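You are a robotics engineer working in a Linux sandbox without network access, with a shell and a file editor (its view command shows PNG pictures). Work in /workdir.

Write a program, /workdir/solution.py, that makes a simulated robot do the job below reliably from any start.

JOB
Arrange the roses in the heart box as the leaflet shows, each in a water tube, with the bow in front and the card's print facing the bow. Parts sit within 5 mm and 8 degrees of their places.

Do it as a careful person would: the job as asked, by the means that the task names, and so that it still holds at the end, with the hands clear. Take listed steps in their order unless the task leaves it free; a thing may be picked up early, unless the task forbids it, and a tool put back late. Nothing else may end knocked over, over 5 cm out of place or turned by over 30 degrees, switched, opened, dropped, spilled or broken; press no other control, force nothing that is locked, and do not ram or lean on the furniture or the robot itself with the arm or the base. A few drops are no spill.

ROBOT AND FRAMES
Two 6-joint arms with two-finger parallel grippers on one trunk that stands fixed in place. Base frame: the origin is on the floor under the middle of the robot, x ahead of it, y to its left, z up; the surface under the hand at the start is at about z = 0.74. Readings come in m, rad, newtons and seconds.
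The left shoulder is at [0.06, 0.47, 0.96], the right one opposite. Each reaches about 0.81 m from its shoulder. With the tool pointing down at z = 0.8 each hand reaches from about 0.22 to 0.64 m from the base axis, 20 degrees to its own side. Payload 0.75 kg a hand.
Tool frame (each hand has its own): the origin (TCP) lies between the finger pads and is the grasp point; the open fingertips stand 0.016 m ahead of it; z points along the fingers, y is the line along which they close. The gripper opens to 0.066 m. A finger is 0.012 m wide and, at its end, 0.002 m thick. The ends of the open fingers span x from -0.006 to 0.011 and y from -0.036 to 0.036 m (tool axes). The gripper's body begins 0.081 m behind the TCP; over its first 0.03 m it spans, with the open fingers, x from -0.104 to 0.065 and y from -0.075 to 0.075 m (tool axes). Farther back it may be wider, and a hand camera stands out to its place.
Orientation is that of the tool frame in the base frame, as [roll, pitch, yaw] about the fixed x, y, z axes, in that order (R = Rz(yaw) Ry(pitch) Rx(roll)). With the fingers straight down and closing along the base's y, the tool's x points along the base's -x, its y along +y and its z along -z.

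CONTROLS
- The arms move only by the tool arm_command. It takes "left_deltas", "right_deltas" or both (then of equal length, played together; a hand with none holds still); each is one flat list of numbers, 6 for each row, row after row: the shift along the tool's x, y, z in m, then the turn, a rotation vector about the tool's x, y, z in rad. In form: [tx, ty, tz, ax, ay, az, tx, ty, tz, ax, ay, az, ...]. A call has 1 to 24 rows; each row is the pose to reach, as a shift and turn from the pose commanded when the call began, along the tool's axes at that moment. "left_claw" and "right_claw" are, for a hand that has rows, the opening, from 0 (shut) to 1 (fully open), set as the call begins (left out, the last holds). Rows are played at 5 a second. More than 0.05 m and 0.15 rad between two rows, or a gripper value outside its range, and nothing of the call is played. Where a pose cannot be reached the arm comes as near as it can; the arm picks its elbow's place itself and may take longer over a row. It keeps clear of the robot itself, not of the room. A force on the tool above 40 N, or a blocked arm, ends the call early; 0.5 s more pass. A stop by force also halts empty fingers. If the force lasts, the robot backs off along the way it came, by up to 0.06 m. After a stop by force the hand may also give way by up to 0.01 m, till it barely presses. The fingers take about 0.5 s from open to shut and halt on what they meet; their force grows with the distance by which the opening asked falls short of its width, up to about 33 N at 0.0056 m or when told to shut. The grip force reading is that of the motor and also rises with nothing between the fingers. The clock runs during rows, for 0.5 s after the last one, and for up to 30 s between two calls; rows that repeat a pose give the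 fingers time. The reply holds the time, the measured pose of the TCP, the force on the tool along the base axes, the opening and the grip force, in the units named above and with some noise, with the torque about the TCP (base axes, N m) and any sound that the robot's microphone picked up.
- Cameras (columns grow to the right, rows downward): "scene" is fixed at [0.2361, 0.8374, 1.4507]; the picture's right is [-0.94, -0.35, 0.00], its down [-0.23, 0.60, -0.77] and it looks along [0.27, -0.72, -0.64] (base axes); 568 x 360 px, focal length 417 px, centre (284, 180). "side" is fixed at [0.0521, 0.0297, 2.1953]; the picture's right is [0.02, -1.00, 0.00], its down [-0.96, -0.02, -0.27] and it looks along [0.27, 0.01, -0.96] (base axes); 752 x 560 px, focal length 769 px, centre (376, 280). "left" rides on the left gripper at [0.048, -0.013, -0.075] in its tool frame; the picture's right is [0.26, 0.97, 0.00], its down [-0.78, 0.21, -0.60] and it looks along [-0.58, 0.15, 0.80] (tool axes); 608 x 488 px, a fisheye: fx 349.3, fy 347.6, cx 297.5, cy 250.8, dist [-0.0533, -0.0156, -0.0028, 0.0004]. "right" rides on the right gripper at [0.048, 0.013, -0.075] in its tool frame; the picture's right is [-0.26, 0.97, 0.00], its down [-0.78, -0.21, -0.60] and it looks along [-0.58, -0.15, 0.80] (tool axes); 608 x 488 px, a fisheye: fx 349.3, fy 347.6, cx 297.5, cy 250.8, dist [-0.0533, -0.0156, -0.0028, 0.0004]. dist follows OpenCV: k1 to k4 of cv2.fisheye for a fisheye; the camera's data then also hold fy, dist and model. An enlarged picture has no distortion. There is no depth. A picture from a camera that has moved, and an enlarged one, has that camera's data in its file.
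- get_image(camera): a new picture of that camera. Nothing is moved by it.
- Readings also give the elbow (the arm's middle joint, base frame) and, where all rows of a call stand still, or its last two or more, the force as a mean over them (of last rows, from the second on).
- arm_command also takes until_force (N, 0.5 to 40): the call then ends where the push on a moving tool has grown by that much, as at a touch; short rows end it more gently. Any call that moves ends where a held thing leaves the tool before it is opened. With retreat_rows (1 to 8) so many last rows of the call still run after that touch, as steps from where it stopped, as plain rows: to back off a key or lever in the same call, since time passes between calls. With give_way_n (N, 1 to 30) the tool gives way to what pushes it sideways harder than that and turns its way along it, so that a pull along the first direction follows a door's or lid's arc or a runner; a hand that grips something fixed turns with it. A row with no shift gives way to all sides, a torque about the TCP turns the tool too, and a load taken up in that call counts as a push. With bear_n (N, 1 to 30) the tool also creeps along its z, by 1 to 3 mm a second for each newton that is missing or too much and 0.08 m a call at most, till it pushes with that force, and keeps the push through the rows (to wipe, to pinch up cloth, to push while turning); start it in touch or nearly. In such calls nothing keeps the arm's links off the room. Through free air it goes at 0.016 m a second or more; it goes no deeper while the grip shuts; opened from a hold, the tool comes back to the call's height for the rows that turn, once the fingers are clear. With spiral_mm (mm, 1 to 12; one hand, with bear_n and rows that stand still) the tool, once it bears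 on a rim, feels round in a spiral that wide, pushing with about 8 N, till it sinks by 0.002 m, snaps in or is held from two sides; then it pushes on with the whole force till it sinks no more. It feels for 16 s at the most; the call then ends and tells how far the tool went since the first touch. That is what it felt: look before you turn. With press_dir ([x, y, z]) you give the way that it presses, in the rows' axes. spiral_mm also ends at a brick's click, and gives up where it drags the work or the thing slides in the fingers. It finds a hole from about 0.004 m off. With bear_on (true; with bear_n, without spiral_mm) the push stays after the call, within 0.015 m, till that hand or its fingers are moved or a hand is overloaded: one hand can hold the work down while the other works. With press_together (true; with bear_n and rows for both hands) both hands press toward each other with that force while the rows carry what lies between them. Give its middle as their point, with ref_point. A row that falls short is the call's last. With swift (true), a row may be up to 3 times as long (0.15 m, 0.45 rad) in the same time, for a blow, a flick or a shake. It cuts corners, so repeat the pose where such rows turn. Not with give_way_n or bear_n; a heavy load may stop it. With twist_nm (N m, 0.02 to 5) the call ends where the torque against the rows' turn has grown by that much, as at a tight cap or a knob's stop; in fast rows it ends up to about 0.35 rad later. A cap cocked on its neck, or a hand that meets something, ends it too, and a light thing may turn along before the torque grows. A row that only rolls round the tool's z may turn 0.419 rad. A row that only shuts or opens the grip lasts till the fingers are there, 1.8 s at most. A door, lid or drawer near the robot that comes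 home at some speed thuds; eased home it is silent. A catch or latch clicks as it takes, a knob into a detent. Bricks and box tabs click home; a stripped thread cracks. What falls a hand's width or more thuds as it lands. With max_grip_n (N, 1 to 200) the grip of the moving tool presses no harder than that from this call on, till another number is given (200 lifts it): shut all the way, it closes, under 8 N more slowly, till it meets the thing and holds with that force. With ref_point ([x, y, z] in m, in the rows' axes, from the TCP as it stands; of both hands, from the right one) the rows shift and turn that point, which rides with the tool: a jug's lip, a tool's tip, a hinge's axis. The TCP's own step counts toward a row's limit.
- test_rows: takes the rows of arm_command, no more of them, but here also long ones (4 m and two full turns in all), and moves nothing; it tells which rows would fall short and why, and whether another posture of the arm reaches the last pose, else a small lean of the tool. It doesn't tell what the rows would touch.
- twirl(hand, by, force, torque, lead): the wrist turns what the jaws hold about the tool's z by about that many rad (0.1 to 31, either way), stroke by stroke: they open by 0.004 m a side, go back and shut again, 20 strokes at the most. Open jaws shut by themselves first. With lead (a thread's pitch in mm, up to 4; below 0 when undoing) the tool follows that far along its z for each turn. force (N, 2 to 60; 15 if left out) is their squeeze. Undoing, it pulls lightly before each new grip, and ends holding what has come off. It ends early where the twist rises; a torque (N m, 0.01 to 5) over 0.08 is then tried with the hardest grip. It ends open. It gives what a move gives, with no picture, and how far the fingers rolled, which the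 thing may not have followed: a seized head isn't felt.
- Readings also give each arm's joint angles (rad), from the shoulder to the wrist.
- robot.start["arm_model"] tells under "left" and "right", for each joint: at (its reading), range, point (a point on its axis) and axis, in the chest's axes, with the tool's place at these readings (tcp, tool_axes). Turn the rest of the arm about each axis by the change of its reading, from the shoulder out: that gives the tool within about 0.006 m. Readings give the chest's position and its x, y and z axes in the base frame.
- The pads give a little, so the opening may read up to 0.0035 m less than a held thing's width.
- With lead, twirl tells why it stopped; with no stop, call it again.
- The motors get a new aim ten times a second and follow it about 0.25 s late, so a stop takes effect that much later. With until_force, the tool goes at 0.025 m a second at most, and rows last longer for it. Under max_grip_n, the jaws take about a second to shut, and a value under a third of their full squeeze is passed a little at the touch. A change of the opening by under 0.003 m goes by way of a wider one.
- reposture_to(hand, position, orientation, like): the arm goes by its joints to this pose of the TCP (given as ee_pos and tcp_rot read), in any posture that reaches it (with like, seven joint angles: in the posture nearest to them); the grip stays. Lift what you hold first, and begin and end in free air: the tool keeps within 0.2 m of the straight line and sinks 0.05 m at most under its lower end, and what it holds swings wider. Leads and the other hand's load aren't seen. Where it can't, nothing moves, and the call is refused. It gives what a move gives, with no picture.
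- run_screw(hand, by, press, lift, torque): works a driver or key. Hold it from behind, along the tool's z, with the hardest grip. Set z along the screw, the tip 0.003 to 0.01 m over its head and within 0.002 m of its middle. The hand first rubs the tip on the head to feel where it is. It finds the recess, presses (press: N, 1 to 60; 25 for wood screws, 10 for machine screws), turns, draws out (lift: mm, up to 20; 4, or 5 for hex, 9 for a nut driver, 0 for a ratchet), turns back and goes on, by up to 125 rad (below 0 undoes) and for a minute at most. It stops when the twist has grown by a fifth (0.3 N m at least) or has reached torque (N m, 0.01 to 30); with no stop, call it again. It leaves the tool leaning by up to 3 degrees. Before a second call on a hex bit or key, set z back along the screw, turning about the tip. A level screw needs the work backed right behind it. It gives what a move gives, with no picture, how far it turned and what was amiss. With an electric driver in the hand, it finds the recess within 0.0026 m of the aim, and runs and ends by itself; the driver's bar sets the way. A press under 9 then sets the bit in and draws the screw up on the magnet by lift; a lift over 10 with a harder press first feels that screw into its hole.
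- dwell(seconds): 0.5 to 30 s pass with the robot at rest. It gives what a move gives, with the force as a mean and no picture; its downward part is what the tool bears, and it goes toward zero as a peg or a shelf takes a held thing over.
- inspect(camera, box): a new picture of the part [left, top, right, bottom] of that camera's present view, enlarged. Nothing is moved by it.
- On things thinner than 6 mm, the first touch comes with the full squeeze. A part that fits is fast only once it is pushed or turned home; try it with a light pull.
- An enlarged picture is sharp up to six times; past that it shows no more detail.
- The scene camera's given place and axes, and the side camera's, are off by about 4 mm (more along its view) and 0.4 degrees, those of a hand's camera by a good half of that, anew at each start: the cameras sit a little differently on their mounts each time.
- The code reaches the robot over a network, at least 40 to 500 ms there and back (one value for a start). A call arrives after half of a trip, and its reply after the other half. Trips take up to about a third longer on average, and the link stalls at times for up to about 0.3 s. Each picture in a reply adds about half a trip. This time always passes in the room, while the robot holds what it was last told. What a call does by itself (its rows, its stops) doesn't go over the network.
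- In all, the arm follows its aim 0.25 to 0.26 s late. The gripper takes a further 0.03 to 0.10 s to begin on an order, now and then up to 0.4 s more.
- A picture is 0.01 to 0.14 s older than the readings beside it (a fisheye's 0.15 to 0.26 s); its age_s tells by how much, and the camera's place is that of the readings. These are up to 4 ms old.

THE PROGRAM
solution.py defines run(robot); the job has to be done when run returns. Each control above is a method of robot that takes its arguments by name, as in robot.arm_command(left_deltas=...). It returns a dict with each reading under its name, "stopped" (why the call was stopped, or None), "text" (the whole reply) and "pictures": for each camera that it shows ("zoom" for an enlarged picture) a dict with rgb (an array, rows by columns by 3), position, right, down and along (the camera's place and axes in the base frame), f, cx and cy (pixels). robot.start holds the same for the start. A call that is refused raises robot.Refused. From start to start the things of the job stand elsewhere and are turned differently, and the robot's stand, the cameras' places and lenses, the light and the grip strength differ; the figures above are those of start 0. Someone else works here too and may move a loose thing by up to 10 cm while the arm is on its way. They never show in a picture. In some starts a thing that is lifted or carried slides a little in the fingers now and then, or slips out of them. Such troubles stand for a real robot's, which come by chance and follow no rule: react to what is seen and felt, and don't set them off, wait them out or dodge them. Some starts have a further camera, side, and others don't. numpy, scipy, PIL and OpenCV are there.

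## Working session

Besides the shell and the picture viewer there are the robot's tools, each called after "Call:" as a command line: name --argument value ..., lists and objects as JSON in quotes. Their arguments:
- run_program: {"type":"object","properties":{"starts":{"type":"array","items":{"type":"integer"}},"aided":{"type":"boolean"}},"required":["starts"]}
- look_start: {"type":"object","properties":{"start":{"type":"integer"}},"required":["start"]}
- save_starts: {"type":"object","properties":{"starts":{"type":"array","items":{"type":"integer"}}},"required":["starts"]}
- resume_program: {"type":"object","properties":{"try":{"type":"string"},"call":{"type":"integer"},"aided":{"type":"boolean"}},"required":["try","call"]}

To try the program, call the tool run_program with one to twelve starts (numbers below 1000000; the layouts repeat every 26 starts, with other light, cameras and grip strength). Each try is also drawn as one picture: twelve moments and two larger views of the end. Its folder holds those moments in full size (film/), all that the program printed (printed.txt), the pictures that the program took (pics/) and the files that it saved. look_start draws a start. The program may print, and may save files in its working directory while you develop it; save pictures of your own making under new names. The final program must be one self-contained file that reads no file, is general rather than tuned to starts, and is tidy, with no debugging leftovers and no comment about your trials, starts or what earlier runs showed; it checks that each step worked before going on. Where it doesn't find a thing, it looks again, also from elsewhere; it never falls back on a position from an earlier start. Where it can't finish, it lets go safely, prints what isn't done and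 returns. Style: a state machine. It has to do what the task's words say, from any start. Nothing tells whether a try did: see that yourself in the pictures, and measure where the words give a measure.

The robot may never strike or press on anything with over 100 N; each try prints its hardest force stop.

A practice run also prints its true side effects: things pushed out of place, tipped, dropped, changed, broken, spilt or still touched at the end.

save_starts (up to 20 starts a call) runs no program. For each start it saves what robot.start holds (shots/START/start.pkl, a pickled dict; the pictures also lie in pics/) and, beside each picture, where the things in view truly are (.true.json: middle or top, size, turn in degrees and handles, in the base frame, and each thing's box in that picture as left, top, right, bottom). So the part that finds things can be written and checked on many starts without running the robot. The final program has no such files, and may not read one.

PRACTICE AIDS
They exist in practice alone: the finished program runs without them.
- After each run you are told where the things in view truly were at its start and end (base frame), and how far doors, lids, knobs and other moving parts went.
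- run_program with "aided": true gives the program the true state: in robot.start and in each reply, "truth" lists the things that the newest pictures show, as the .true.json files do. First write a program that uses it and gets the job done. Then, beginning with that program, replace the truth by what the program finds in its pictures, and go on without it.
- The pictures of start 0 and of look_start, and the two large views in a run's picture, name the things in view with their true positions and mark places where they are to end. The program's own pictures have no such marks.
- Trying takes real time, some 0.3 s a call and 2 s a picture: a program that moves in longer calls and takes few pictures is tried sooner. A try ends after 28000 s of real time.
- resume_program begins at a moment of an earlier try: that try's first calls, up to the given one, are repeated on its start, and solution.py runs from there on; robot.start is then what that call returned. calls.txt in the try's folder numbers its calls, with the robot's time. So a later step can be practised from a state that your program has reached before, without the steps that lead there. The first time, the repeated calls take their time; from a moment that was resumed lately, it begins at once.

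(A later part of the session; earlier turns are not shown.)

```bash
cd /workdir; cat src/f_job.py
```

```text
# ---------------------------------------------------------------- the job

# In the leaflet's order: colour, socket, and the hand's turn that keeps its fingers off the clip and the other blooms.
BOUQUET = [("white", 0, 0), ("pink", 1, 0), ("pink", 2, 0), ("red", 3, -45), ("red", 4, 45), ("red", 5, 0), ("red", 6, 0), ("red", 7, 0)]
TUBE_ORDER = [3, 4, 5, 6, 0, 1, 2, 7]
STATIONS = [(0.36, 0.46), (0.36, 0.32), (0.26, 0.24), (0.24, 0.10), (0.40, 0.14), (0.46, 0.28), (0.30, 0.0), (0.22, 0.38), (0.42, 0.60)]
RELAY_PIVOT = 18 * MM


def leaning(pivot, tilt=31 * DEG):
    """A rose that leans in a hole of the tube rack, along the x of a frame in the middle of that hole."""
    return raised(pivot @ frame(turn=(0, tilt, 0)), ROSE.length - 10 * MM)


def bloom_colour(view, point):
    """The colour of the bloom at a point: None where it is hidden, "" where there is none."""
    pixels = view.project(point + np.vstack([circle(radius * MM, 0) for radius in (4, 8, 12)]))
    pixels = pixels[sample(view.clear, pixels) > 0.9]
    if len(pixels) < 45:
        return None
    red, green, blue = sample(view.rgb, pixels).T + 5
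    rosy = sample(view.rosy, pixels)
    shares = {"red": (rosy > 0.5) & (green < 0.42 * red), "pink": (rosy > 0.2) & (green >= 0.42 * red),
              "white": (rosy < 0.2) & (blue > 0.72 * red) & (red > 0.85 * green)}
    return next((colour for colour, share in shares.items() if share.mean() > 0.55), "")


class Job:
    """A state machine: each state does one step of the leaflet, checks it and gives the next state."""

    def __init__(self, robot):
        self.left, self.right = Hand(robot, "left"), Hand(robot, "right")
        self.at = {}
        self.tubes = self.roses = 0
        self.relay = None

    def run(self):
        state = self.survey
        troubles = 0
        while state and troubles < 6:
            try:
                state = state()
            except Trouble:
                troubles += 1
                if not self.left.part and not self.right.part and "over" not in state.__name__:
                    state = getattr(self, "take_" + state.__name__.split("_")[-1], state)

    # ------------------------------------------------------------ looking

    def station_views(self, hand, stations):
        for x, y in stations:
            point = np.array([x, y * np.sign(hand.shoulder[1]), 1.06])
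            hand.travel(tool_pose(point, hand.bearing(point) / 2), **({} if hand.part else hand.opening(hand.SPAN)))
            yield hand.look()

    def sweep(self, hand):
        views = list(self.station_views(hand, STATIONS[:5]))
        learn_camera(hand, views)
        return [view.again() for view in views]

    def search(self, hand, name, views=()):
        """Looks for a thing in the given pictures, then all over this hand's side of the table."""
        fits = [recognise(view, name, LOOSE) for view in views]
        more = (recognise(view, name, LOOSE) for view in self.station_views(hand, STATIONS[2:] + STATIONS[:2]))
        for fit in chain(sorted(filter(None, fits), key=lambda fit: -fit.support ** 2 * fit.count), filter(None, more)):
            if self.confirm(hand, name, level(fit.pose), LOOSE):
                return self.at[name]
        raise Trouble(f"the {name} is not to be seen")

    def confirm(self, hand, name, place, slack=ON_TABLE, turn=0.0, shift=0.0):
        """Looks for a thing about a place, and notes where it is."""
        sight = SIGHTS[name]
        for _ in range(2):
            point = carry(place, sight.middle) + [0, shift, 0]
            self.view = hand.view_of(point, sight.distance + abs(shift), turn)
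            fit = recognise(self.view, name, slack, place[:3, 3])
            if not fit:
                return False
            place, shift = level(fit.pose), 0.0
            if norm(carry(place, sight.middle) - point) < 0.05:
                self.at[name] = place
                return True
        return False

    def find(self, hand, name):
        """Looks for a thing about where it last was, from one side after another, and then everywhere."""
        if name in self.at:
            for turn, shift in ((0, 0), (20, 0.07), (-20, -0.07)):
                if self.confirm(hand, name, self.at[name], turn=turn * DEG, shift=shift):
                    return self.at[name]
        return self.search(hand, name)

    def sightings(self, hand, name, stations):
        """Sees a thing in full from several sides."""
        for nearness, turn, tilt in stations:
            view = hand.view_of(carry(self.at[name], SIGHTS[name].middle), SIGHTS[name].distance * nearness, turn * DEG, tilt * DEG)
            fit = recognise(view, name, LOOSE)
            if fit and fit.support > 0.75:
                yield name, view, inv(view.tool) @ fit.pose

    # ------------------------------------------------------------ states

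    def survey(self):
        left, right = self.left, self.right
        right.park()
        views = self.sweep(left)
        self.search(left, "box", views)
        self.search(left, "tubes", views)
        seen = list(self.sightings(left, "tubes", [(0.9, 30, 0), (0.7, 0, 15), (0.7, -35, -5)]))
        self.search(left, "pick block", views)
        self.search(left, "insert", views)
        seen += self.sightings(left, "insert", [(0.85, -30, 0), (0.7, 30, -5), (0.7, 0, 12)])
        left.park()
        self.search(right, "rose rack", self.sweep(right))
        seen += self.sightings(right, "tubes", [(0.9, -30, 0), (0.7, 0, 15), (0.7, 35, -5)])
        right.park()
        misses = learn_joints([left, right], seen)
        if np.sqrt(np.mean(misses ** 2)) > 2.5:
            raise Trouble("the pictures of the table do not agree")
        self.at.update({name: level(view.again().tool @ local) for name, view, local in seen})
        self.at["tube rack"] = self.at["tubes"]
        return self.take_insert

    def take_insert(self):
        left = self.left
        self.find(left, "pick block")
        box, insert = self.find(left, "box"), self.find(left, "insert")
        entry = raised(self.dipped(box, BOX_RIM), INSERT.length)
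        middle = raised(insert, INSERT.length)
        grasp = left.easiest_grasp(INSERT, [middle, entry], range(-30, 31, 10), range(10, 32, 3))
        left.travel(raised(middle, 60 * MM) @ grasp)
        view = left.look()
        fit = best_fit(lambda pose: insert_edges(view, pose), around(insert, 7 * MM), ON_TABLE)
        if fit.support < 0.75:
            raise Trouble("the insert is not where it was")
        left.take(INSERT, raised(fit.pose, INSERT.length), grasp, 0.05)
        left.hold = raised(left.hold, -INSERT.length)
        left.go(left.within_reach(shifted(left.pose, UP * 0.12)), speed=0.12)
        return self.lay_insert

    @staticmethod
    def dipped(box, height, back=0.0, dip=12 * DEG):
        """The insert over the box's floor with its point dipped, so that the box's corner guides it in."""
        return box @ frame((back - 0.09, 0, height), (0, -dip, 0)) @ frame((0.09, 0, 0))

    def lay_insert(self):
        left, box = self.left, self.at["box"]
        above = self.dipped(box, BOX_RIM + 25 * MM, 7 * MM) @ inv(left.hold)
        left.go(left.within_reach(at_height(above, left.pose[2, 3])), left.within_reach(above), speed=0.15)
        view = left.look()
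        fit = fit_shape(lambda pose: socket_edges(view, pose), left.held, [3 * MM] * 3 + [3 * DEG] * 3)
        left.hold = inv(view.tool) @ fit.pose
        path = [self.dipped(box, BOX_RIM + z * MM, back * MM) for z, back in ((15, 7), (-8, 7), (-10, -2), (-48, -2))]
        left.go(*[left.within_reach(pose @ inv(left.hold)) for pose in path], speed=0.035, free=False)
        if left.held[2, 3] > path[-1][2, 3] + 12 * MM:
            raise Trouble("the insert does not go into the box")
        way = self.way_for_box()
        left.bring(*[self.dipped(pose, BOX_RIM - 52 * MM) for pose in way], speed=0.07, free=False)
        self.at["box"] = way[-1]
        left.bring(raised(way[-1], 30 * MM), raised(way[-1], BOX_FLOOR + 6 * MM), speed=0.04, free=False)
        left.let_go(INSERT.opening, UP * 60 * MM)
        self.check_insert()
        return self.take_tube

    def way_for_box(self):
        """The shortest free way along the table to where the left hand reaches every socket."""
        box, shoulder = self.at["box"], self.left.shoulder
        outline = heart(70.5 * MM, 0, 12 * MM)
        start = np.r_[box[:2, 3], heading(box[:, 0])]

        def room(place):
            return min(np.max(abs(carry(inv(self.at[name]) @ flat(*place), outline))[:, :2] - size[:2], axis=1).min()
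                       for name, size in (("tube rack", TUBE_RACK), ("pick block", PICK_BLOCK + [0, 12 * MM, 0])))

        def cost(corner, goal):
            tight = min(room(place) for place in np.vstack([np.linspace(start, corner, 12)[1:], np.linspace(corner, goal, 6)[1:]]))
            beyond = norm(goal[:2] + [0.035, -0.02] - shoulder[:2]) - 0.555
            return norm((goal - start)[:2]) + 20 * max(beyond, 0) + 100 * max(15 * MM - tight, 0) + 5 * max(30 * MM - room(goal), 0)

        ways = [(np.r_[start[0] - first, start[1] + side - near / 2, 0], np.r_[start[0] - near, start[1] + side, 0])
                for side in np.arange(0.04, 0.45, 0.02) for near in np.arange(0, 0.13, 0.015) for first in (0, near / 2)]
        return [flat(*place) for place in min(ways, key=lambda way: cost(*way))]

    def check_insert(self):
        box = self.find(self.left, "box")
        view = self.left.view_of(carry(box, (-0.02, 0, 0.04)), 0.2)
        fit = best_fit(lambda pose: socket_edges(view, pose), around(raised(box, BOX_FLOOR), 7 * MM), LOOSE / 2)
        if fit.support < 0.7 or fit.pose[2, 3] > TABLE + BOX_FLOOR + 5 * MM or fit.pose[2, 2] < np.cos(3 * DEG):
            raise Trouble("the insert does not lie flat in the box")
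        self.at["box"] = level(fit.pose)

    def take_tube(self):
        left = self.left
        tube = left.facing(carry(self.at["tube rack"], TUBE_HOLES[self.tubes] + UP * TUBE.length))
        left.approach(TUBE, tube, TUBE.grasp())
        left.take(TUBE, left.examine(TUBE, tube, 20 * MM), TUBE.grasp(), 26 * MM)
        return self.set_tube

    def set_tube(self):
        left = self.left
        home = left.seat(left.facing(carry(self.at["box"], SOCKETS[TUBE_ORDER[self.tubes]] + UP * SOCKET_RIM)), SOCKET)
        left.examine(TUBE, home, SOCKET.depth, (0, 10 * MM, 20 * MM))
        self.tubes += 1
        return self.take_tube if self.tubes < len(TUBE_ORDER) else self.take_holder

    def take_holder(self):
        left = self.left
        holder = self.find(left, "pick block") @ frame(HOLDER_HOLE + UP * HOLDER.length)
        left.approach(HOLDER, holder, HOLDER.grasp())
        left.take(HOLDER, left.examine(HOLDER, holder, 28 * MM), HOLDER.grasp(), 36 * MM)
        return self.set_holder

    def set_holder(self):
        home = self.left.seat(self.at["box"] @ frame(CLEFT_SOCKET), SQUARE)
        self.left.examine(HOLDER, home, SQUARE.depth, (0, 10 * MM, 20 * MM))
        return self.take_rose

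    def take_rose(self):
        right, colour = self.right, BOUQUET[self.roses][0]
        self.left.park()
        rack = self.find(right, "rose rack")
        heads = [head for head in carry(rack, ROSE_HOLES + UP * ROSE.length) if bloom_colour(self.view, head + UP * 8 * MM) == colour]
        if not heads:
            raise Trouble(f"no {colour} rose is to be seen")
        rose = right.facing(min(heads, key=lambda head: norm(head - right.shoulder)))
        grasp = right.easiest_grasp(ROSE, [raised(rose, 25 * MM)], [0], range(18, 50, 2))
        right.approach(ROSE, rose, grasp)
        if bloom_colour(right.look([rose[:3, 3]], 50 * MM), carry(rose, UP * 8 * MM)) != colour:
            raise Trouble(f"the {colour} rose is not where it was")
        right.take(ROSE, rose, grasp, 46 * MM)
        return self.pass_rose

    def relay_grasp(self, rose):
        return self.left.easiest_grasp(ROSE, [rose, raised(rose, 35 * MM)], range(0, 360, 20), [18])

    def pass_rose(self):
        """Stands the rose in the emptied tube rack, which both hands reach."""
        left, right = self.left, self.right

        def strain(pivot):
            rose = leaning(pivot)
            own = [raised(leaning(pivot, 8 * DEG), 45 * MM), leaning(pivot, 24 * DEG)]
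            return sum(right.strain(pose @ inv(right.hold @ turn)) for pose in own) + left.strain(rose @ self.relay_grasp(rose))

        turn = spun(np.eye(4), np.pi)
        holes = carry(self.at["tube rack"], TUBE_HOLES * [1, 1, 0] + UP * RELAY_PIVOT)
        pivot = min((spun(right.facing(hole), np.pi + angle * DEG) for hole in holes for angle in (-45, -20, 0)), key=strain)
        mouth = spun(at_height(pivot, TABLE + TUBE_RACK[2]), np.pi)
        rim = right.enter(mouth, RACK_HOLE)
        pivot = shifted(pivot, (rim - mouth)[:3, 3] * [1, 1, 0])
        right.bring(raised(rim, -16 * MM), shifted(leaning(pivot, 24 * DEG), UP * 1.5 * MM) @ turn, speed=0.05, free=False)
        right.let_go(right.SPAN, leaning(pivot)[:3, 2] * 50 * MM)
        right.park()
        self.relay = inv(self.at["tube rack"]) @ pivot
        return self.take_over_rose

    def take_over_rose(self):
        left, pivot = self.left, self.at["tube rack"] @ self.relay
        view = left.view_of(carry(leaning(pivot), -UP * 50 * MM), 0.2, margin=70 * MM)

        def edges(pose):
            local, mouth = leaning(np.eye(4)), raised(np.eye(4), TUBE_RACK[2] - RELAY_PIVOT)
            hole = visible(rack_mouth(view, pose @ mouth), pose @ mouth, [carry(inv(mouth) @ local, ROSE.body[0])])
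            return ([part._replace(points=carry(local, part.points)) for part in stalk_edges(view, pose @ local, 24 * MM)]
                    + [part._replace(points=carry(mouth, part.points)) for part in hole])

        fit = best_fit(edges, [spun(pivot, angle * DEG) for angle in sorted(range(-180, 180, 15), key=abs)], slack(3, 3, 0, 0, 1, 15))
        if fit.support < 0.6:
            raise Trouble("the rose does not stand in the tube rack")
        rose = leaning(fit.pose)
        grasp = self.relay_grasp(rose)
        left.approach(ROSE, rose, grasp)
        left.look([rose[:3, 3]], 50 * MM)
        left.take(ROSE, rose, grasp, 30 * MM)
        return self.set_rose

    def set_rose(self):
        left, box = self.left, self.at["box"]
        colour, socket, turn = BOUQUET[self.roses]
        screens = [carry(box, bloom_solid(SOCKETS[other] + UP * (CAP_TOP - CAP.depth), 3 * MM)) for _, other, _ in BOUQUET[:self.roses]]
        mouth = spun(box @ frame(SOCKETS[socket] + UP * CAP_TOP), turn * DEG + heading(inv(left.hold)[:3, 1]) * -1 + 90 * DEG)
        home = left.seat(mouth, CAP, screens)
        bloom_colour(left.look([home[:3, 3]], 50 * MM), carry(home, UP * 8 * MM))
        self.roses += 1
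        return self.take_rose if self.roses < len(BOUQUET) else self.take_bow

    def take_bow(self):
        left = self.left
        bow = spun(self.find(left, "pick block") @ frame(BOW_HOLE + UP * BOW.length), -90 * DEG)
        left.approach(BOW, bow, BOW.grasp())
        left.take(BOW, bow, BOW.grasp(), 36 * MM)
        return self.set_bow

    def set_bow(self):
        left = self.left
        home = left.seat(spun(self.at["box"] @ frame(POINT_SOCKET), -90 * DEG), SQUARE)
        left.view_of(home[:3, 3], 0.18, margin=60 * MM)
        return self.take_card

    def see_card(self, view, guess, hidden, play):
        fit = best_fit(lambda pose: card_edges(view, pose, hidden), around(guess, 7 * MM), play)
        if fit.support < 0.55:
            raise Trouble("the card is not where it should be")
        return fit.pose

    def take_card(self):
        right = self.right
        self.left.park()
        card = raised(self.find(right, "card block"), CARD_MIDDLE)
        view = right.view_of(card[:3, 3], 0.18, heading(card[:, 0]) - right.bearing(card[:3, 3]), 10 * DEG, 55 * MM)
        card = self.see_card(view, card, 12 * MM, slack(3, 3, 0.3, 0, 1, 4))
        grasp = CARD.grasp(90 * DEG, 42 * DEG, np.array([0, -28, 16]) * MM)
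        right.approach(CARD, card, grasp)
        card = self.see_card(right.look(carry(card, CARD_SOLID)), card, 12 * MM, slack(2, 2, 0.3, 0, 0.5, 2))
        right.take(CARD, card, grasp, 25 * MM)
        return self.pass_card

    def pass_card(self):
        left, right = self.left, self.right
        card = flat(0.33, 0.0, 0.0, 0.99)
        right.travel(card @ inv(right.hold))
        right.look(carry(right.held, CARD_SOLID))
        grasp = CARD.grasp(-90 * DEG, 52 * DEG, np.array([0, 28, 16]) * MM)
        card = right.held
        left.travel(shifted(card @ grasp @ frame((0, 0, -0.06)), (-0.05, 0, 0)), **left.opening(left.SPAN))
        first = left.look(carry(card, CARD_SOLID), 25 * MM)
        left.go(card @ grasp @ frame((0, 0, -0.05)), speed=0.1)
        views = [first, left.look(carry(card, CARD_SOLID), 25 * MM)]
        fingers = [carry(inv(right.hold), solid) for solid in finger_solids(right.gap)]
        fit = best_fit(lambda pose: [edges for view in views for edges in visible(card_edges(view, pose, 0), pose, fingers)],
                       around(card, 7 * MM), slack(6, 6, 6, 3, 2, 2))
        if fit.support < 0.55:
            raise Trouble("the card is not in the right hand")
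        card = fit.pose
        left.go(card @ grasp @ frame((0, 0, -0.035)), card @ grasp, speed=0.05, **left.opening(CARD.opening))
        left.close_on(CARD, card, grasp)
        right.let_go(CARD.opening, -right.pose[:3, 2] * 60 * MM)
        right.park()
        return self.set_card

    def set_card(self):
        left = self.left
        home = left.seat(self.at["box"] @ frame(CLEFT_SOCKET + UP * (HOLDER.length + 10 * MM - SQUARE.depth)), SLOT)
        view = left.view_of(home[:3, 3], 0.2, tilt=15 * DEG, margin=55 * MM)
        self.see_card(view, home, 16 * MM, slack(3, 3, 3, 4, 4, 4))
        self.find(left, "box")
        left.park()


def run(robot):
    Job(robot).run()
```

```bash
cd /workdir; cat src/c_find.py src/d_calibrate.py; for f in dev/mk.sh dev/trace.py dev/h1.py dev/off.py dev/fits.py dev/lg.sh dev/resume.py dev/ed.py; do echo "#### $f"; cat $f; done
```

```text
# ---------------------------------------------------------------- what the things on the table look like

LOOSE = np.r_[[20 * MM] * 3, [4 * DEG] * 3]
ON_TABLE = np.r_[10 * MM, 10 * MM, 2 * MM, 0, 0, 4 * DEG]
WIDE = np.array([7, 5, 3, 1.5]) * MM


def finger_edges(view, image, pose):
    return [line_edges(view, image, pose, np.multiply(start, mirror), np.multiply(end, mirror), count)
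            for start, end, count in FINGER_LINES for mirror in ([MM, MM, MM], [MM, -MM, MM])]


def visible(edges, pose, solids):
    """The edges that the solids do not hide."""
    hidden = edges[0].view.cover(carry(pose, solid) for solid in solids)
    return [unhidden(part, pose, hidden) for part in edges]


def wood_edges(view, pose, size, load):
    outline = outline_edges(view, view.warm, pose, [block(size[0], size[1], 0, size[2])], size[1] / 15)
    return visible([outline], pose, load)


def full_rack_edges(view, pose):
    tubes = [solid for hole in TUBE_HOLES for solid in tube_solids(hole, 20 * MM)]
    return [outline_edges(view, view.green, pose, tubes, 4 * MM)] + rack_edges(view, pose)


def rack_edges(view, pose):
    return wood_edges(view, pose, TUBE_RACK, [cylinder(12 * MM, 20 * MM, 77 * MM) + hole for hole in TUBE_HOLES])


def rose_rack_edges(view, pose):
    return wood_edges(view, pose, ROSE_RACK, [bloom_solid(hole, 4 * MM) for hole in ROSE_HOLES])


def pick_block_edges(view, pose):
    load = [block(10 * MM, 36 * MM, 85 * MM, 115 * MM) + BOW_HOLE, block(6 * MM, 17 * MM, 125 * MM, 150 * MM) + HOLDER_HOLE]
    return wood_edges(view, pose, PICK_BLOCK, load)


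def card_block_edges(view, pose):
    card = outline_edges(view, view.colour, pose, [CARD_SOLID + UP * CARD_MIDDLE], 3 * MM)
    return wood_edges(view, pose, CARD_BLOCK, [block(2 * MM, 39 * MM, 15 * MM, 60 * MM)]) + [only(card, card.points[:, 2] > CARD_BLOCK[2])]


def socket_edges(view, pose):
    return [loop_edges(view, -view.light, pose, circle(7.95 * MM, 37.8 * MM, socket, 16)) for socket in SOCKETS]


def insert_edges(view, pose):
    plate = loop_edges(view, view.light, pose, heart(65.5 * MM, 3 * MM, 4 * MM))
    return socket_edges(view, pose) + visible([plate], pose, [cylinder(13 * MM, 0, 42 * MM, socket) for socket in SOCKETS])


def box_edges(view, pose):
    """The rim: its inner edge where the wall's outside faces the camera, else its outer edge."""
    edges = []
    for radius, side in ((67.3 * MM, 1), (70.3 * MM, -1)):
        rim = heart(radius, BOX_RIM, 4 * MM)
        outward = np.cross(unit(np.roll(rim, -1, 0) - np.roll(rim, 1, 0)), UP)
        facing = np.sum(outward * unit(carry(inv(pose), view.eye) - rim), 1)
        edges.append(only(loop_edges(view, -view.light, pose, rim), side * facing > 0.03))
    return edges


def wood_layers(plan, view, size):
    wood = plan.footprint(view, view.warm, size[2])
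    return [(sign * wood, resample(rectangle(*(size[:2] - sign * 5 * MM), 0), size[:2].sum() / 8)) for sign in (1, -1)]


def spot_full_rack(view, plan):
    layers = []
    for height in (45 * MM, 60 * MM, 77 * MM):
        green = np.prod(plan.level(view, view.green, TABLE + height), 0)
        layers.append((plan.mean(green, 6 * MM) - plan.mean(green, 22 * MM, 12 * MM), TUBE_HOLES))
    return [plan.search(layers, np.arange(-90, 90, 3) * DEG)]


def spot_rack(view, plan):
    return [plan.search(wood_layers(plan, view, TUBE_RACK), np.arange(-90, 90, 3) * DEG)]


def spot_rose_rack(view, plan):
    return [plan.search(wood_layers(plan, view, ROSE_RACK), np.arange(-45, 45, 2) * DEG)]


def spot_pick_block(view, plan):
    layers = wood_layers(plan, view, PICK_BLOCK)
    for hole, height in ((BOW_HOLE, 113 * MM), (HOLDER_HOLE, 145 * MM)):
        gold = plan.mean(np.prod(plan.level(view, view.gold, TABLE + height), 0), 4 * MM)
        layers.append((2 * np.minimum(gold, 0.4), hole + np.outer([-1, 0, 1], [0, 9 * MM, 0])))
    return [plan.search(layers, np.arange(0, 360, 4) * DEG)]


def spot_card_block(view, plan):
    return [plan.search(wood_layers(plan, view, CARD_BLOCK), np.arange(first, first + 45, 5) * DEG) for first in range(-90, 90, 45)]


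def spot_insert(view, plan):
    light, seen = plan.level(view, view.light, TABLE + 39 * MM)
    holes = np.clip(plan.mean(light, 14 * MM, 9 * MM) - plan.mean(light, 6 * MM), -0.2, 0.3) * (plan.mean(seen, 14 * MM) > 0.95)
    white = plan.contrast(*plan.level(view, view.light, TABLE + 3 * MM), 0.1)
    layers = [(3 * holes, SOCKETS), (white, heart(60 * MM, 0, 18 * MM)), (-white, heart(71 * MM, 0, 20 * MM))]
    return [plan.search(layers, np.arange(first, first + 90, 4) * DEG) for first in range(0, 360, 90)]


def spot_box(view, plan):
    white = plan.contrast(*plan.level(view, view.light, TABLE + BOX_RIM), 0.15)
    return [plan.search([(-white, heart(62 * MM, 0, 18 * MM)), (white, heart(76 * MM, 0, 20 * MM))], np.arange(0, 360, 4) * DEG)]


Sight = namedtuple("Sight", "spot edges middle distance score")
SIGHTS = {
    "tubes": Sight(spot_full_rack, full_rack_edges, (0, 0, 0.04), 0.28, 0.3),
    "tube rack": Sight(spot_rack, rack_edges, (0, 0, 0.03), 0.30, 0.2),
    "rose rack": Sight(spot_rose_rack, rose_rack_edges, (0, 0, 0.08), 0.38, 0.2),
    "pick block": Sight(spot_pick_block, pick_block_edges, (0, 0, 0.08), 0.30, 0.3),
    "card block": Sight(spot_card_block, card_block_edges, (0, 0, 0.03), 0.28, 0.25),
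    "insert": Sight(spot_insert, insert_edges, (-0.03, 0, 0.02), 0.32, 0.08),
    "box": Sight(spot_box, box_edges, (-0.03, 0, 0.08), 0.33, 0.06),
}


def recognise(view, name, slack=ON_TABLE, near=None):
    """The best fit of a thing in a picture, or None."""
    sight = SIGHTS[name]
    plan = Plan(view.on_level(view.centre * [1, 0.7], TABLE), 0.27, 3 * MM) if near is None else Plan(near, 0.27, 3 * MM, 0.14)
    fits = [fit_shape(lambda pose: sight.edges(view, pose), guess, slack, WIDE)
            for score, guess in sight.spot(view, plan) if score > sight.score]
    return max((fit for fit in fits if fit.support > 0.55 and fit.count > 30), key=lambda fit: fit.support, default=None)
# ---------------------------------------------------------------- calibration

def learn_camera(arm, views):
    """Takes the colour cast from the grey of the table, and the camera's seat from where it shows the fingers."""
    pixels = np.vstack([view.raw[view.clear > 0][::9] for view in views]) + 1.0
    casts = np.log(pixels.mean(1, keepdims=True) / pixels)[(pixels.min(1) > 50) & (pixels.max(1) < 245)]
    cast = np.median(casts, 0)
    for _ in range(8):
        cast = np.average(casts, 0, np.exp(-(norm(casts - cast, axis=1) / 0.05) ** 2) + 1e-9)
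    arm.gains = np.exp(cast)
    stack = np.array([view.colour for view in views])
    still, view = np.dstack([stack.mean(0), stack.std(0).sum(2)]), views[0]
    fits = [fit_shape(lambda pose: finger_edges(view, still, pose), view.tool @ frame((x * MM, 0, z * MM)), [2.5 * MM] * 3 + [0] * 3,
                      np.array([4, 3, 2, 1]) * MM, behind_fingers=False) for x in (0, -3, 3) for z in (0, -4, 4)]
    best = max(fits, key=lambda fit: fit.support - 10 * norm((fit.pose - view.tool)[:3, 3]))
    arm.mount, arm.knows_fingers = inv(best.pose) @ view.pose, True
    return best.support


def learn_joints(arms, sightings):
    """Finds the joints' zero errors with which all sightings of a thing agree and put it flat on the table.

    A sighting is the thing's name, the view, and the thing's pose in the tool's frame. Gives the worst miss.
    """
    guesses = {name: level(view.tool @ local) for name, view, local in sightings}
    spread = np.tile([1.2, 0.6, 0.8, 3, 2, 3], len(arms)) * DEG
    middle = frame(UP * 40 * MM)

    def misses(state):
        for arm, zero in zip(arms, state[:len(spread)].reshape(-1, 6)):
            arm.zero = zero.copy()
        moves = dict(zip(guesses, state[len(spread):].reshape(-1, 3)))
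        return np.array([twist(inv(guesses[name] @ flat(*moves[name], 0) @ middle) @ view.arm.corrected(view.read) @ local @ middle)
                         for name, view, local in sightings]) / [0.5 * MM, 0.5 * MM, 0.7 * MM, 0.4 * DEG, 0.4 * DEG, 0.2 * DEG]

    state = np.zeros(len(spread) + 3 * len(guesses))
    for loss in ("linear", "soft_l1"):
        state = least_squares(lambda state: np.r_[misses(state).ravel(), state[:len(spread)] / spread], state,
                              loss=loss, f_scale=2.0, x_scale=0.01, max_nfev=30, ftol=1e-4).x
    return misses(state)
#### dev/mk.sh
#!/bin/bash
# usage: mk.sh [extra files]
cd /workdir; for f in src/*.py; do cat $f; echo; echo; done > solution.py; for f in "$@"; do cat $f; done >> solution.py; python3 -m py_compile solution.py
#### dev/trace.py

# ---- dev instrumentation (appended for practice runs only)
import builtins,json,traceback,pickle,sys,time
np.set_printoptions(suppress=True,linewidth=200,precision=1)
_f=open('log.txt','w');_S=dict(t=0,pic=0,truth=None,call=0);_FITS=[]
def log(*a): builtins.print(*a,file=_f,flush=True)
def print(*a): builtins.print(*a);log('PRINT',*a)
def vv(T): return twist(T)*np.r_[[1e3]*3,[1/DEG]*3]
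def err(a,T): return np.r_[(a.pose-T)[:3,3]*1e3,twist(a.pose@inv(T))[3:]/DEG].round(1)
class _Robot:
    def __init__(s,r): s.r=r;s.start=r.start;s.Refused=r.Refused;s.seen={}
    def __getattr__(s,k):
        def f(**kw):
            o=getattr(s.r,k)(**kw);_S['t']=o.get('time',_S['t']);_S['call']+=1
            for p in (o.get('pictures') or {}).values(): _S['pic']+=1;p['n']=_S['pic']
            if o.get('stopped'): log('  STOPPED call',_S['call'],o['stopped'][:120])
            for l in o.get('text','').split('\n'):
                if k in('arm_command','reposture_to') and l.strip() and not l.startswith(('left_','right_','time','chest')) and 'joints allow' not in l: log('  TEXT',_S['t'],l[:200])
            if o.get('truth'): _S['truth']=o['truth']
            return o
        return f
_fit=fit_shape
def fit_shape(shape,guess,*a,**k):
    F=_fit(shape,guess,*a,**k);E=shape(F.pose);v=E[0].view;fr=sys._getframe(1)
    while fr.f_code.co_name.startswith('<'): fr=fr.f_back
    who=fr.f_code.co_name
    if who in('learn_camera','best_fit') or (who=='recognise' and F.support<.45): return F
    return _rec(F,E,guess,who+' '+str(fr.f_locals.get('name','')))
def _rec(F,E,guess,who):
    v=E[0].view
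    _FITS.append(dict(who=who,pic=v.picture.get('n'),px=np.vstack([v.project(carry(F.pose,e.points)) for e in E if e.view is v]).astype('f4'),support=F.support,guess=guess,pose=F.pose,arm=(v.arm.name,v.arm.zero,v.arm.mount,v.arm.gains,v.gap,v.arm.given_mount),state=_S.get('state')))
    log('    fit#%d'%(len(_FITS)-1),who,'sup %.2f n %d'%(F.support,F.count),vv(inv(guess)@F.pose));return F
if 'best_fit' in globals():
    _best=best_fit
    def best_fit(shape,guesses,*a,**k):
        guesses=list(guesses);F=_best(shape,guesses,*a,**k);return _rec(F,shape(F.pose),guesses[0],sys._getframe(1).f_code.co_name)
_bc=bloom_colour
def bloom_colour(view,point):
    c=_bc(view,point)
    if view.lens is None: _rec(Fit(frame(point),0,0,0),[Edges(view,0,circle(.025,-.003),0)],frame(point),'bloom %s'%c)
    return c
def _wrap(cls,name,after):
    f=getattr(cls,name)
    def g(s,*a,**k):
        r=f(s,*a,**k);after(s,r,*a,**k);return r
    g.__name__=name;setattr(cls,name,g)
_wrap(Arm,'move',lambda s,r,*T,**k:(k.get('free',True) is False or norm(err(s,T[-1])[:3])>4) and log('    move',s.name,sys._getframe(3).f_code.co_name,err(s,T[-1]),'gap %.1f'%(s.gap*1e3)))
_wrap(Arm,'settle',lambda s,r,T,*a,**k:log('    settle',err(s,T)))
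_wrap(Arm,'grip',lambda s,r,g,*a,**k:g==0 and log('    grip %.1f'%(s.gap*1e3)))
_J=[]
_wrap(Arm,'play',lambda s,r,P,**k:_J.append((s.name,_S['t'],np.array([s.joints(p) for p in P[-3:]]),s.joints(s.read),getattr(getattr(s,'part',0),'name',None),sys._getframe(2).f_locals.get('free'),r)))
_lj=learn_joints
def learn_joints(arms,S):
    m=_lj(arms,S);log('  zero',[a.zero/DEG for a in arms],'rms',np.sqrt((m**2).mean(0)),len(S));return m
import io
_ST={}
class _P(pickle.Pickler):
    def persistent_id(s,o):
        if isinstance(o,_Robot): return 'robot'
        if isinstance(o,np.ndarray) and o.shape==(488,608,3): return 'rgb'
        if isinstance(o,(Part,type,type(log))):
            for k,v in globals().items():
                if v is o: return k
def _dump(o):
    b=io.BytesIO();_P(b).dump({k:(('hand',vars(v)) if isinstance(v,Hand) else v) for k,v in vars(o).items()});return b.getvalue()
def _restore(job,robot,b):
    class U(pickle.Unpickler):
        def persistent_load(s,k): return robot if k=='robot' else np.zeros((488,608,3),'u1') if k=='rgb' else globals()[k]
    for k,v in U(io.BytesIO(b)).load().items():
        if type(v) is tuple and v and type(v[0]) is str and v[0]=='hand': h=Hand.__new__(Hand);vars(h).update(v[1]);v=h
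        setattr(job,k,v)
def _state(name):
    f=getattr(Job,name)
    def g(s):
        _S['state']=name;log('STATE',name,'t=%.0f'%_S['t'],'call',_S['call'],'cpu %.0f'%time.process_time())
        _ST[_S['call']]=name,_dump(s);pickle.dump(_ST,open('states.pkl','wb'))
        try: r=f(s)
        except Trouble as t: log('  TROUBLE',t);raise
        finally: pickle.dump(_FITS,open('fits.pkl','wb'));pickle.dump(_J,open('joints.pkl','wb'))
        return HOOK(s,name,r)
    g.__name__=name;setattr(Job,name,g)
def HOOK(job,name,r): return r
for _n in list(vars(Job)):
    if _n=='survey' or _n.split('_')[0] in('take','set','lay','pass','rescue','review'): _state(_n)
def truthlog(robot,*w,cam='scene'):
    for t in robot.get_image(camera=cam).get('truth') or []:
        if any(k in t['name'] for k in w): log('  TRUTH',t['name'],t['centre'],t['yaw'],t['tilt'],t['foot_top_z'])
_run=run
def run(robot):
    try: _run(_Robot(robot));log('END t=%.0f'%_S['t'])
    except Exception: log('CRASH',traceback.format_exc()[-700:])
    pickle.dump(_FITS,open('fits.pkl','wb'))
#### dev/h1.py
def HOOK(job,name,r):
    if name in('set_rose',): truthlog(job.left.robot,'rose',cam='left')
    if name in('set_holder','set_card'): truthlog(job.left.robot,'',cam='left')
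    if name in('pass_rose',): truthlog(job.left.robot,'rose',cam='side');log(vv(leaning(job.at['tube rack']@job.relay)@frame((0,0,-.0475))))
    return r
#### dev/off.py
import json,glob,pickle,sys,os
sys.path.insert(0,'/workdir/dev')
from montage import montage
for _f in sorted(glob.glob('/workdir/src/*.py')): exec(compile(open(_f).read(),_f,'exec'))
np.set_printoptions(suppress=True,linewidth=170,precision=2)
def loadpic(f):
    d=json.load(open(f[:-4]+'.json'));d['rgb']=cv2.imread(f)[:,:,::-1].copy();return d
def readpose(r,h): return frame(r[h+'_ee_pos'],Rotation.from_euler('xyz',r[h+'_tcp_rot']).as_rotvec())
import types
def FakeArm(start,name):
    a=Arm(types.SimpleNamespace(start=pickle.load(open(f'/workdir/shots/{start%26}/start.pkl','rb'))),name);a.gap=.066;return a
def draw(view,edges,pose,k=2,img=None,col=(0,255,255),gamma=.7):
    if img is None: img=cv2.resize((255*(view.raw[:,:,::-1]/255)**gamma).astype(np.uint8),None,fx=k,fy=k,interpolation=cv2.INTER_CUBIC)
    for e in edges:
        if hasattr(e,'points') and e.view is not view: continue
        P=e.points if hasattr(e,'points') else e
        for u in view.project(carry(pose,P)):
            if abs(u).max()<5e3: cv2.circle(img,tuple(int(x) for x in ((u+.5)*k-.5)*8),8 if k>1 else 6,col,-1,cv2.LINE_AA,3)
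    return img
def crop(img,view,P,k,pad=20,size=None):
    u=view.project(P);a=np.clip(u.min(0)-pad,0,view.size-10);b=np.clip(u.max(0)+pad,a+5,view.size)
    c=img[int(a[1]*k):int(b[1]*k),int(a[0]*k):int(b[0]*k)]
    if size: f=size/max(c.shape[:2]);c=cv2.resize(c,None,fx=f,fy=f,interpolation=cv2.INTER_AREA if f<1 else cv2.INTER_CUBIC)
    return c
def vv(T): return twist(T)*np.r_[[1e3]*3,[1/DEG]*3]
def dataset(start,run='008'):
    d=f'/workdir/runs/{run}_start{start}';tags=json.load(open(d+'/tags.json'));fs=[f for f in sorted(glob.glob(d+'/pics/*.png')) if '/000_' not in f]
    return [(t,f.split('_')[-1][:-4],f) for t,f in zip(tags,fs)],json.load(open(d+'/truth.json'))
S8=(0,2,8,10,11,12,16,19)
def calarm(s,n):
    a=FakeArm(s,n);a.zero,a.mount,a.gains=pickle.load(open('/workdir/out/cal2.pkl','rb'))[s][n];a.knows_fingers=True;return a
def truthposes(tr):
    tu=np.array([t['centre'] for t in tr if 'water' in t['name']]);K=(tu[3]+tu[4])/2
    H=lambda t:flat(*t['centre'][:2],(t['yaw']+90)*DEG)@frame((.0365,0,0))
    return dict(tubes=flat(*K[:2],heading(tu[3]-tu[0])+np.pi/2),box=H(tr[0]),insert=H(tr[1]))
def ls(build,x0,reach,n=3):
    x=np.array(x0,float)
    for it in range(n):
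        ms=[]
        for e,pose in build(x):
            u=e.view.project(carry(pose,e.points));keep=np.all((u>3)&(u<e.view.size-4),1)&(sample(e.view.clear,u)>.9)
            e2,f,w=match_edges(e,pose,reach/(it+1),True);ms.append((keep,e2.normals,f,w))
        r=least_squares(lambda y:np.concatenate([np.sum((e.view.project(carry(p,e.points[k]))-f)*N,1)*w for (e,p),(k,N,f,w) in zip(build(y),ms)]+[(y-x0)*.1]),x,loss='cauchy',f_scale=.5,max_nfev=12);x=r.x
    return x
import functools
@functools.lru_cache(None)
def rundata(r):
    d='/workdir/runs/'+r.replace('_','_start')
    return pickle.load(open(d+'/fits.pkl','rb')),[f for f in sorted(glob.glob(d+'/pics/*.png'),key=lambda f:int(f.split('/')[-1].split('_')[0])) if '/000_' not in f]
def load(r,i,pic=None):
    FS,P=rundata(r);F=FS[i];a=FakeArm(0,F['arm'][0]);_,a.zero,a.mount,a.gains,a.gap,a.given_mount=F['arm'];a.knows_fingers=True
    return View(a,loadpic(P[(pic or F['pic'])-1])),F
def show(ims,cols=4,size=400,labels=None):
    o=[]
    for im in ims:
        if im.dtype!=np.uint8: im=np.clip(im*255,0,255).astype(np.uint8)
        if im.ndim==2: im=cv2.cvtColor(im,cv2.COLOR_GRAY2BGR)
        f=size/max(im.shape[:2]);o.append(cv2.resize(im,None,fx=f,fy=f,interpolation=cv2.INTER_AREA if f<1 else cv2.INTER_CUBIC))
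    cv2.imwrite('/workdir/out/a.png',montage(o,min(cols,len(o)),1,labels or ['']*len(o)))
def rectify(v,pose,ys,zs,k=5,grid=10):
    Y,Z=np.meshgrid(np.arange(ys[1],ys[0],-1/k),np.arange(zs[1],zs[0],-1/k));im=sample(v.raw,v.project(carry(pose,np.dstack([0*Y,Y,Z])*MM)))[:,:,::-1].copy()
    for y in range(-200,200,grid):
        for z in range(-200,200,grid): cv2.circle(im,(int((ys[1]-y)*k),int((zs[1]-z)*k)),2 if y and z%50 else 3,(255,0,255),-1)
    return im
#### dev/fits.py
"""python3 dev/fits.py RUN_startS:i,j,k ... [-s size] [-c cols] [-w]   -> out/a.png"""
import os;os.system("rm -f /workdir/out/a.png")
import sys,glob,pickle,cv2,numpy as np
sys.path.insert(0,'/workdir/dev')
from montage import montage
def pics(d): return [f for f in sorted(glob.glob(d+'/pics/*.png'),key=lambda f:int(f.split('/')[-1].split('_')[0])) if '/000_' not in f]
def tile(d,F,size,whole=False):
    im=cv2.imread(pics(d)[F['pic']-1]);im=(255*(im/255)**.75).astype(np.uint8);u=F['px'];H,W=im.shape[:2];ins=u[((u>0)&(u<[W,H])).all(1)]
    if whole or len(ins)<2: c=np.array([W,H])/2;r=W/2
    else: c=(ins.min(0)+ins.max(0))/2;r=max(np.ptp(ins,axis=0).max()*.6,90)
    k=size/2/r;im=cv2.warpAffine(im,np.float32([[k,0,size/2-k*c[0]],[0,k,size/2-k*c[1]]]),(size,size),flags=cv2.INTER_CUBIC)
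    for p in (ins-c)*k+size/2: cv2.circle(im,tuple(int(x*8) for x in p),7,(255,0,255),-1,cv2.LINE_AA,3)
    return im
if __name__=='__main__':
    a=sys.argv[1:];opt=lambda k,d:int(a[a.index(k)+1]) if k in a else d;ims=[];L=[]
    for x in a:
        if ':' not in x: continue
        r,idx=x.split(':');d='/workdir/runs/'+r.replace('_','_start');FS=pickle.load(open(d+'/fits.pkl','rb'))
        for part in idx.split(','):
            rng=range(int(part.split('..')[0]),int(part.split('..')[1])+1) if '..' in part else [int(part)]
            for i in rng: ims.append(tile(d,FS[i],opt('-s',380),'-w' in a));L.append('%s #%d %s %.2f'%(r.split('_')[1],i,FS[i]['who'][:9],FS[i]['support']))
    cv2.imwrite('/workdir/out/a.png',montage(ims,min(opt('-c',4),len(ims)),1,L))
#### dev/lg.sh
#!/bin/bash
# lg.sh RUN START [from-pattern] [n]
f=/workdir/runs/$1_start$2/log.txt
if [ -n "$3" ]; then awk -v p="$3" 'f||$0~p{f=1;print}' $f; else cat $f; fi | grep -v "^ *[~^]\|joints allow" | sed -E 's/ +/ /g; s/\[ /[/g; s/ \]/]/g; s/\. / /g; s/\.\]/]/; s/ -?0 -?0 -?0\]/]/' | cut -c1-170 | head -${4:-60}
#### dev/resume.py
"""resume.py RUN_START CALL [state] -> dev/_resume.py"""
import sys,pickle,base64,zlib
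S=pickle.load(open('/workdir/runs/'+sys.argv[1].replace('_','_start',1)+'/states.pkl','rb'));c=int(sys.argv[2]);n,b=S[c]
if len(sys.argv)>3: n=sys.argv[3]
open('/workdir/dev/_resume.py','w').write(f'''
import base64,zlib
_S['call']={c}
Job.__init__=lambda s,r:_restore(s,r,zlib.decompress(base64.b64decode({base64.b64encode(zlib.compress(b))!r})))
Job.survey=Job.{n}
''')
#### dev/ed.py
def sub(p,*pairs):
    p='/workdir/'+p;s=open(p).read()
    for a,b in zip(pairs[::2],pairs[1::2]):
        assert s.count(a)==1,(p,s.count(a),a);s=s.replace(a,b)
    open(p,'w').write(s)
def cut(p,a,b,new):
    "replace from a up to (not including) b"
    p='/workdir/'+p;s=open(p).read();assert s.count(a)==1,(p,s.count(a),a);i=s.index(a);j=s.index(b,i+1) if b else len(s)
    open(p,'w').write(s[:i]+new+s[j:])
```

```bash
cd /workdir; ls runs; ls runs/* | head -40; nproc
```

```text
003_start0
004_start0
005_start0
005_start1
005_start2
005_start3
006_start0
007_start0
008_start0
008_start10
008_start11
008_start12
008_start16
008_start19
008_start2
008_start8
009_start0
009_start10
009_start2
009_start8
010_start0
010_start11
010_start12
010_start2
011_start0
011_start11
011_start12
011_start19
011_start2
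011_start8
012_start0
012_start2
013_start0
014_start0
014_start19
014_start2
014_start8
runs/003_start0:
bow_zoom.png
calls.txt
card_zoom.png
film
film.png
ins_zoom.png
leaf_zoom.png
leafa_zoom.png
leafb_zoom.png
leafc_zoom.png
leafd_zoom.png
pics
printed.txt
solution.py
tub_zoom.png

runs/004_start0:
calls.txt
film
film.png
log.pkl
pics
printed.txt
solution.py

runs/005_start0:
calls.txt
film
film.png
pics
printed.txt
solution.py

runs/005_start1:
calls.txt
film
film.png
pics
printed.txt
2
```

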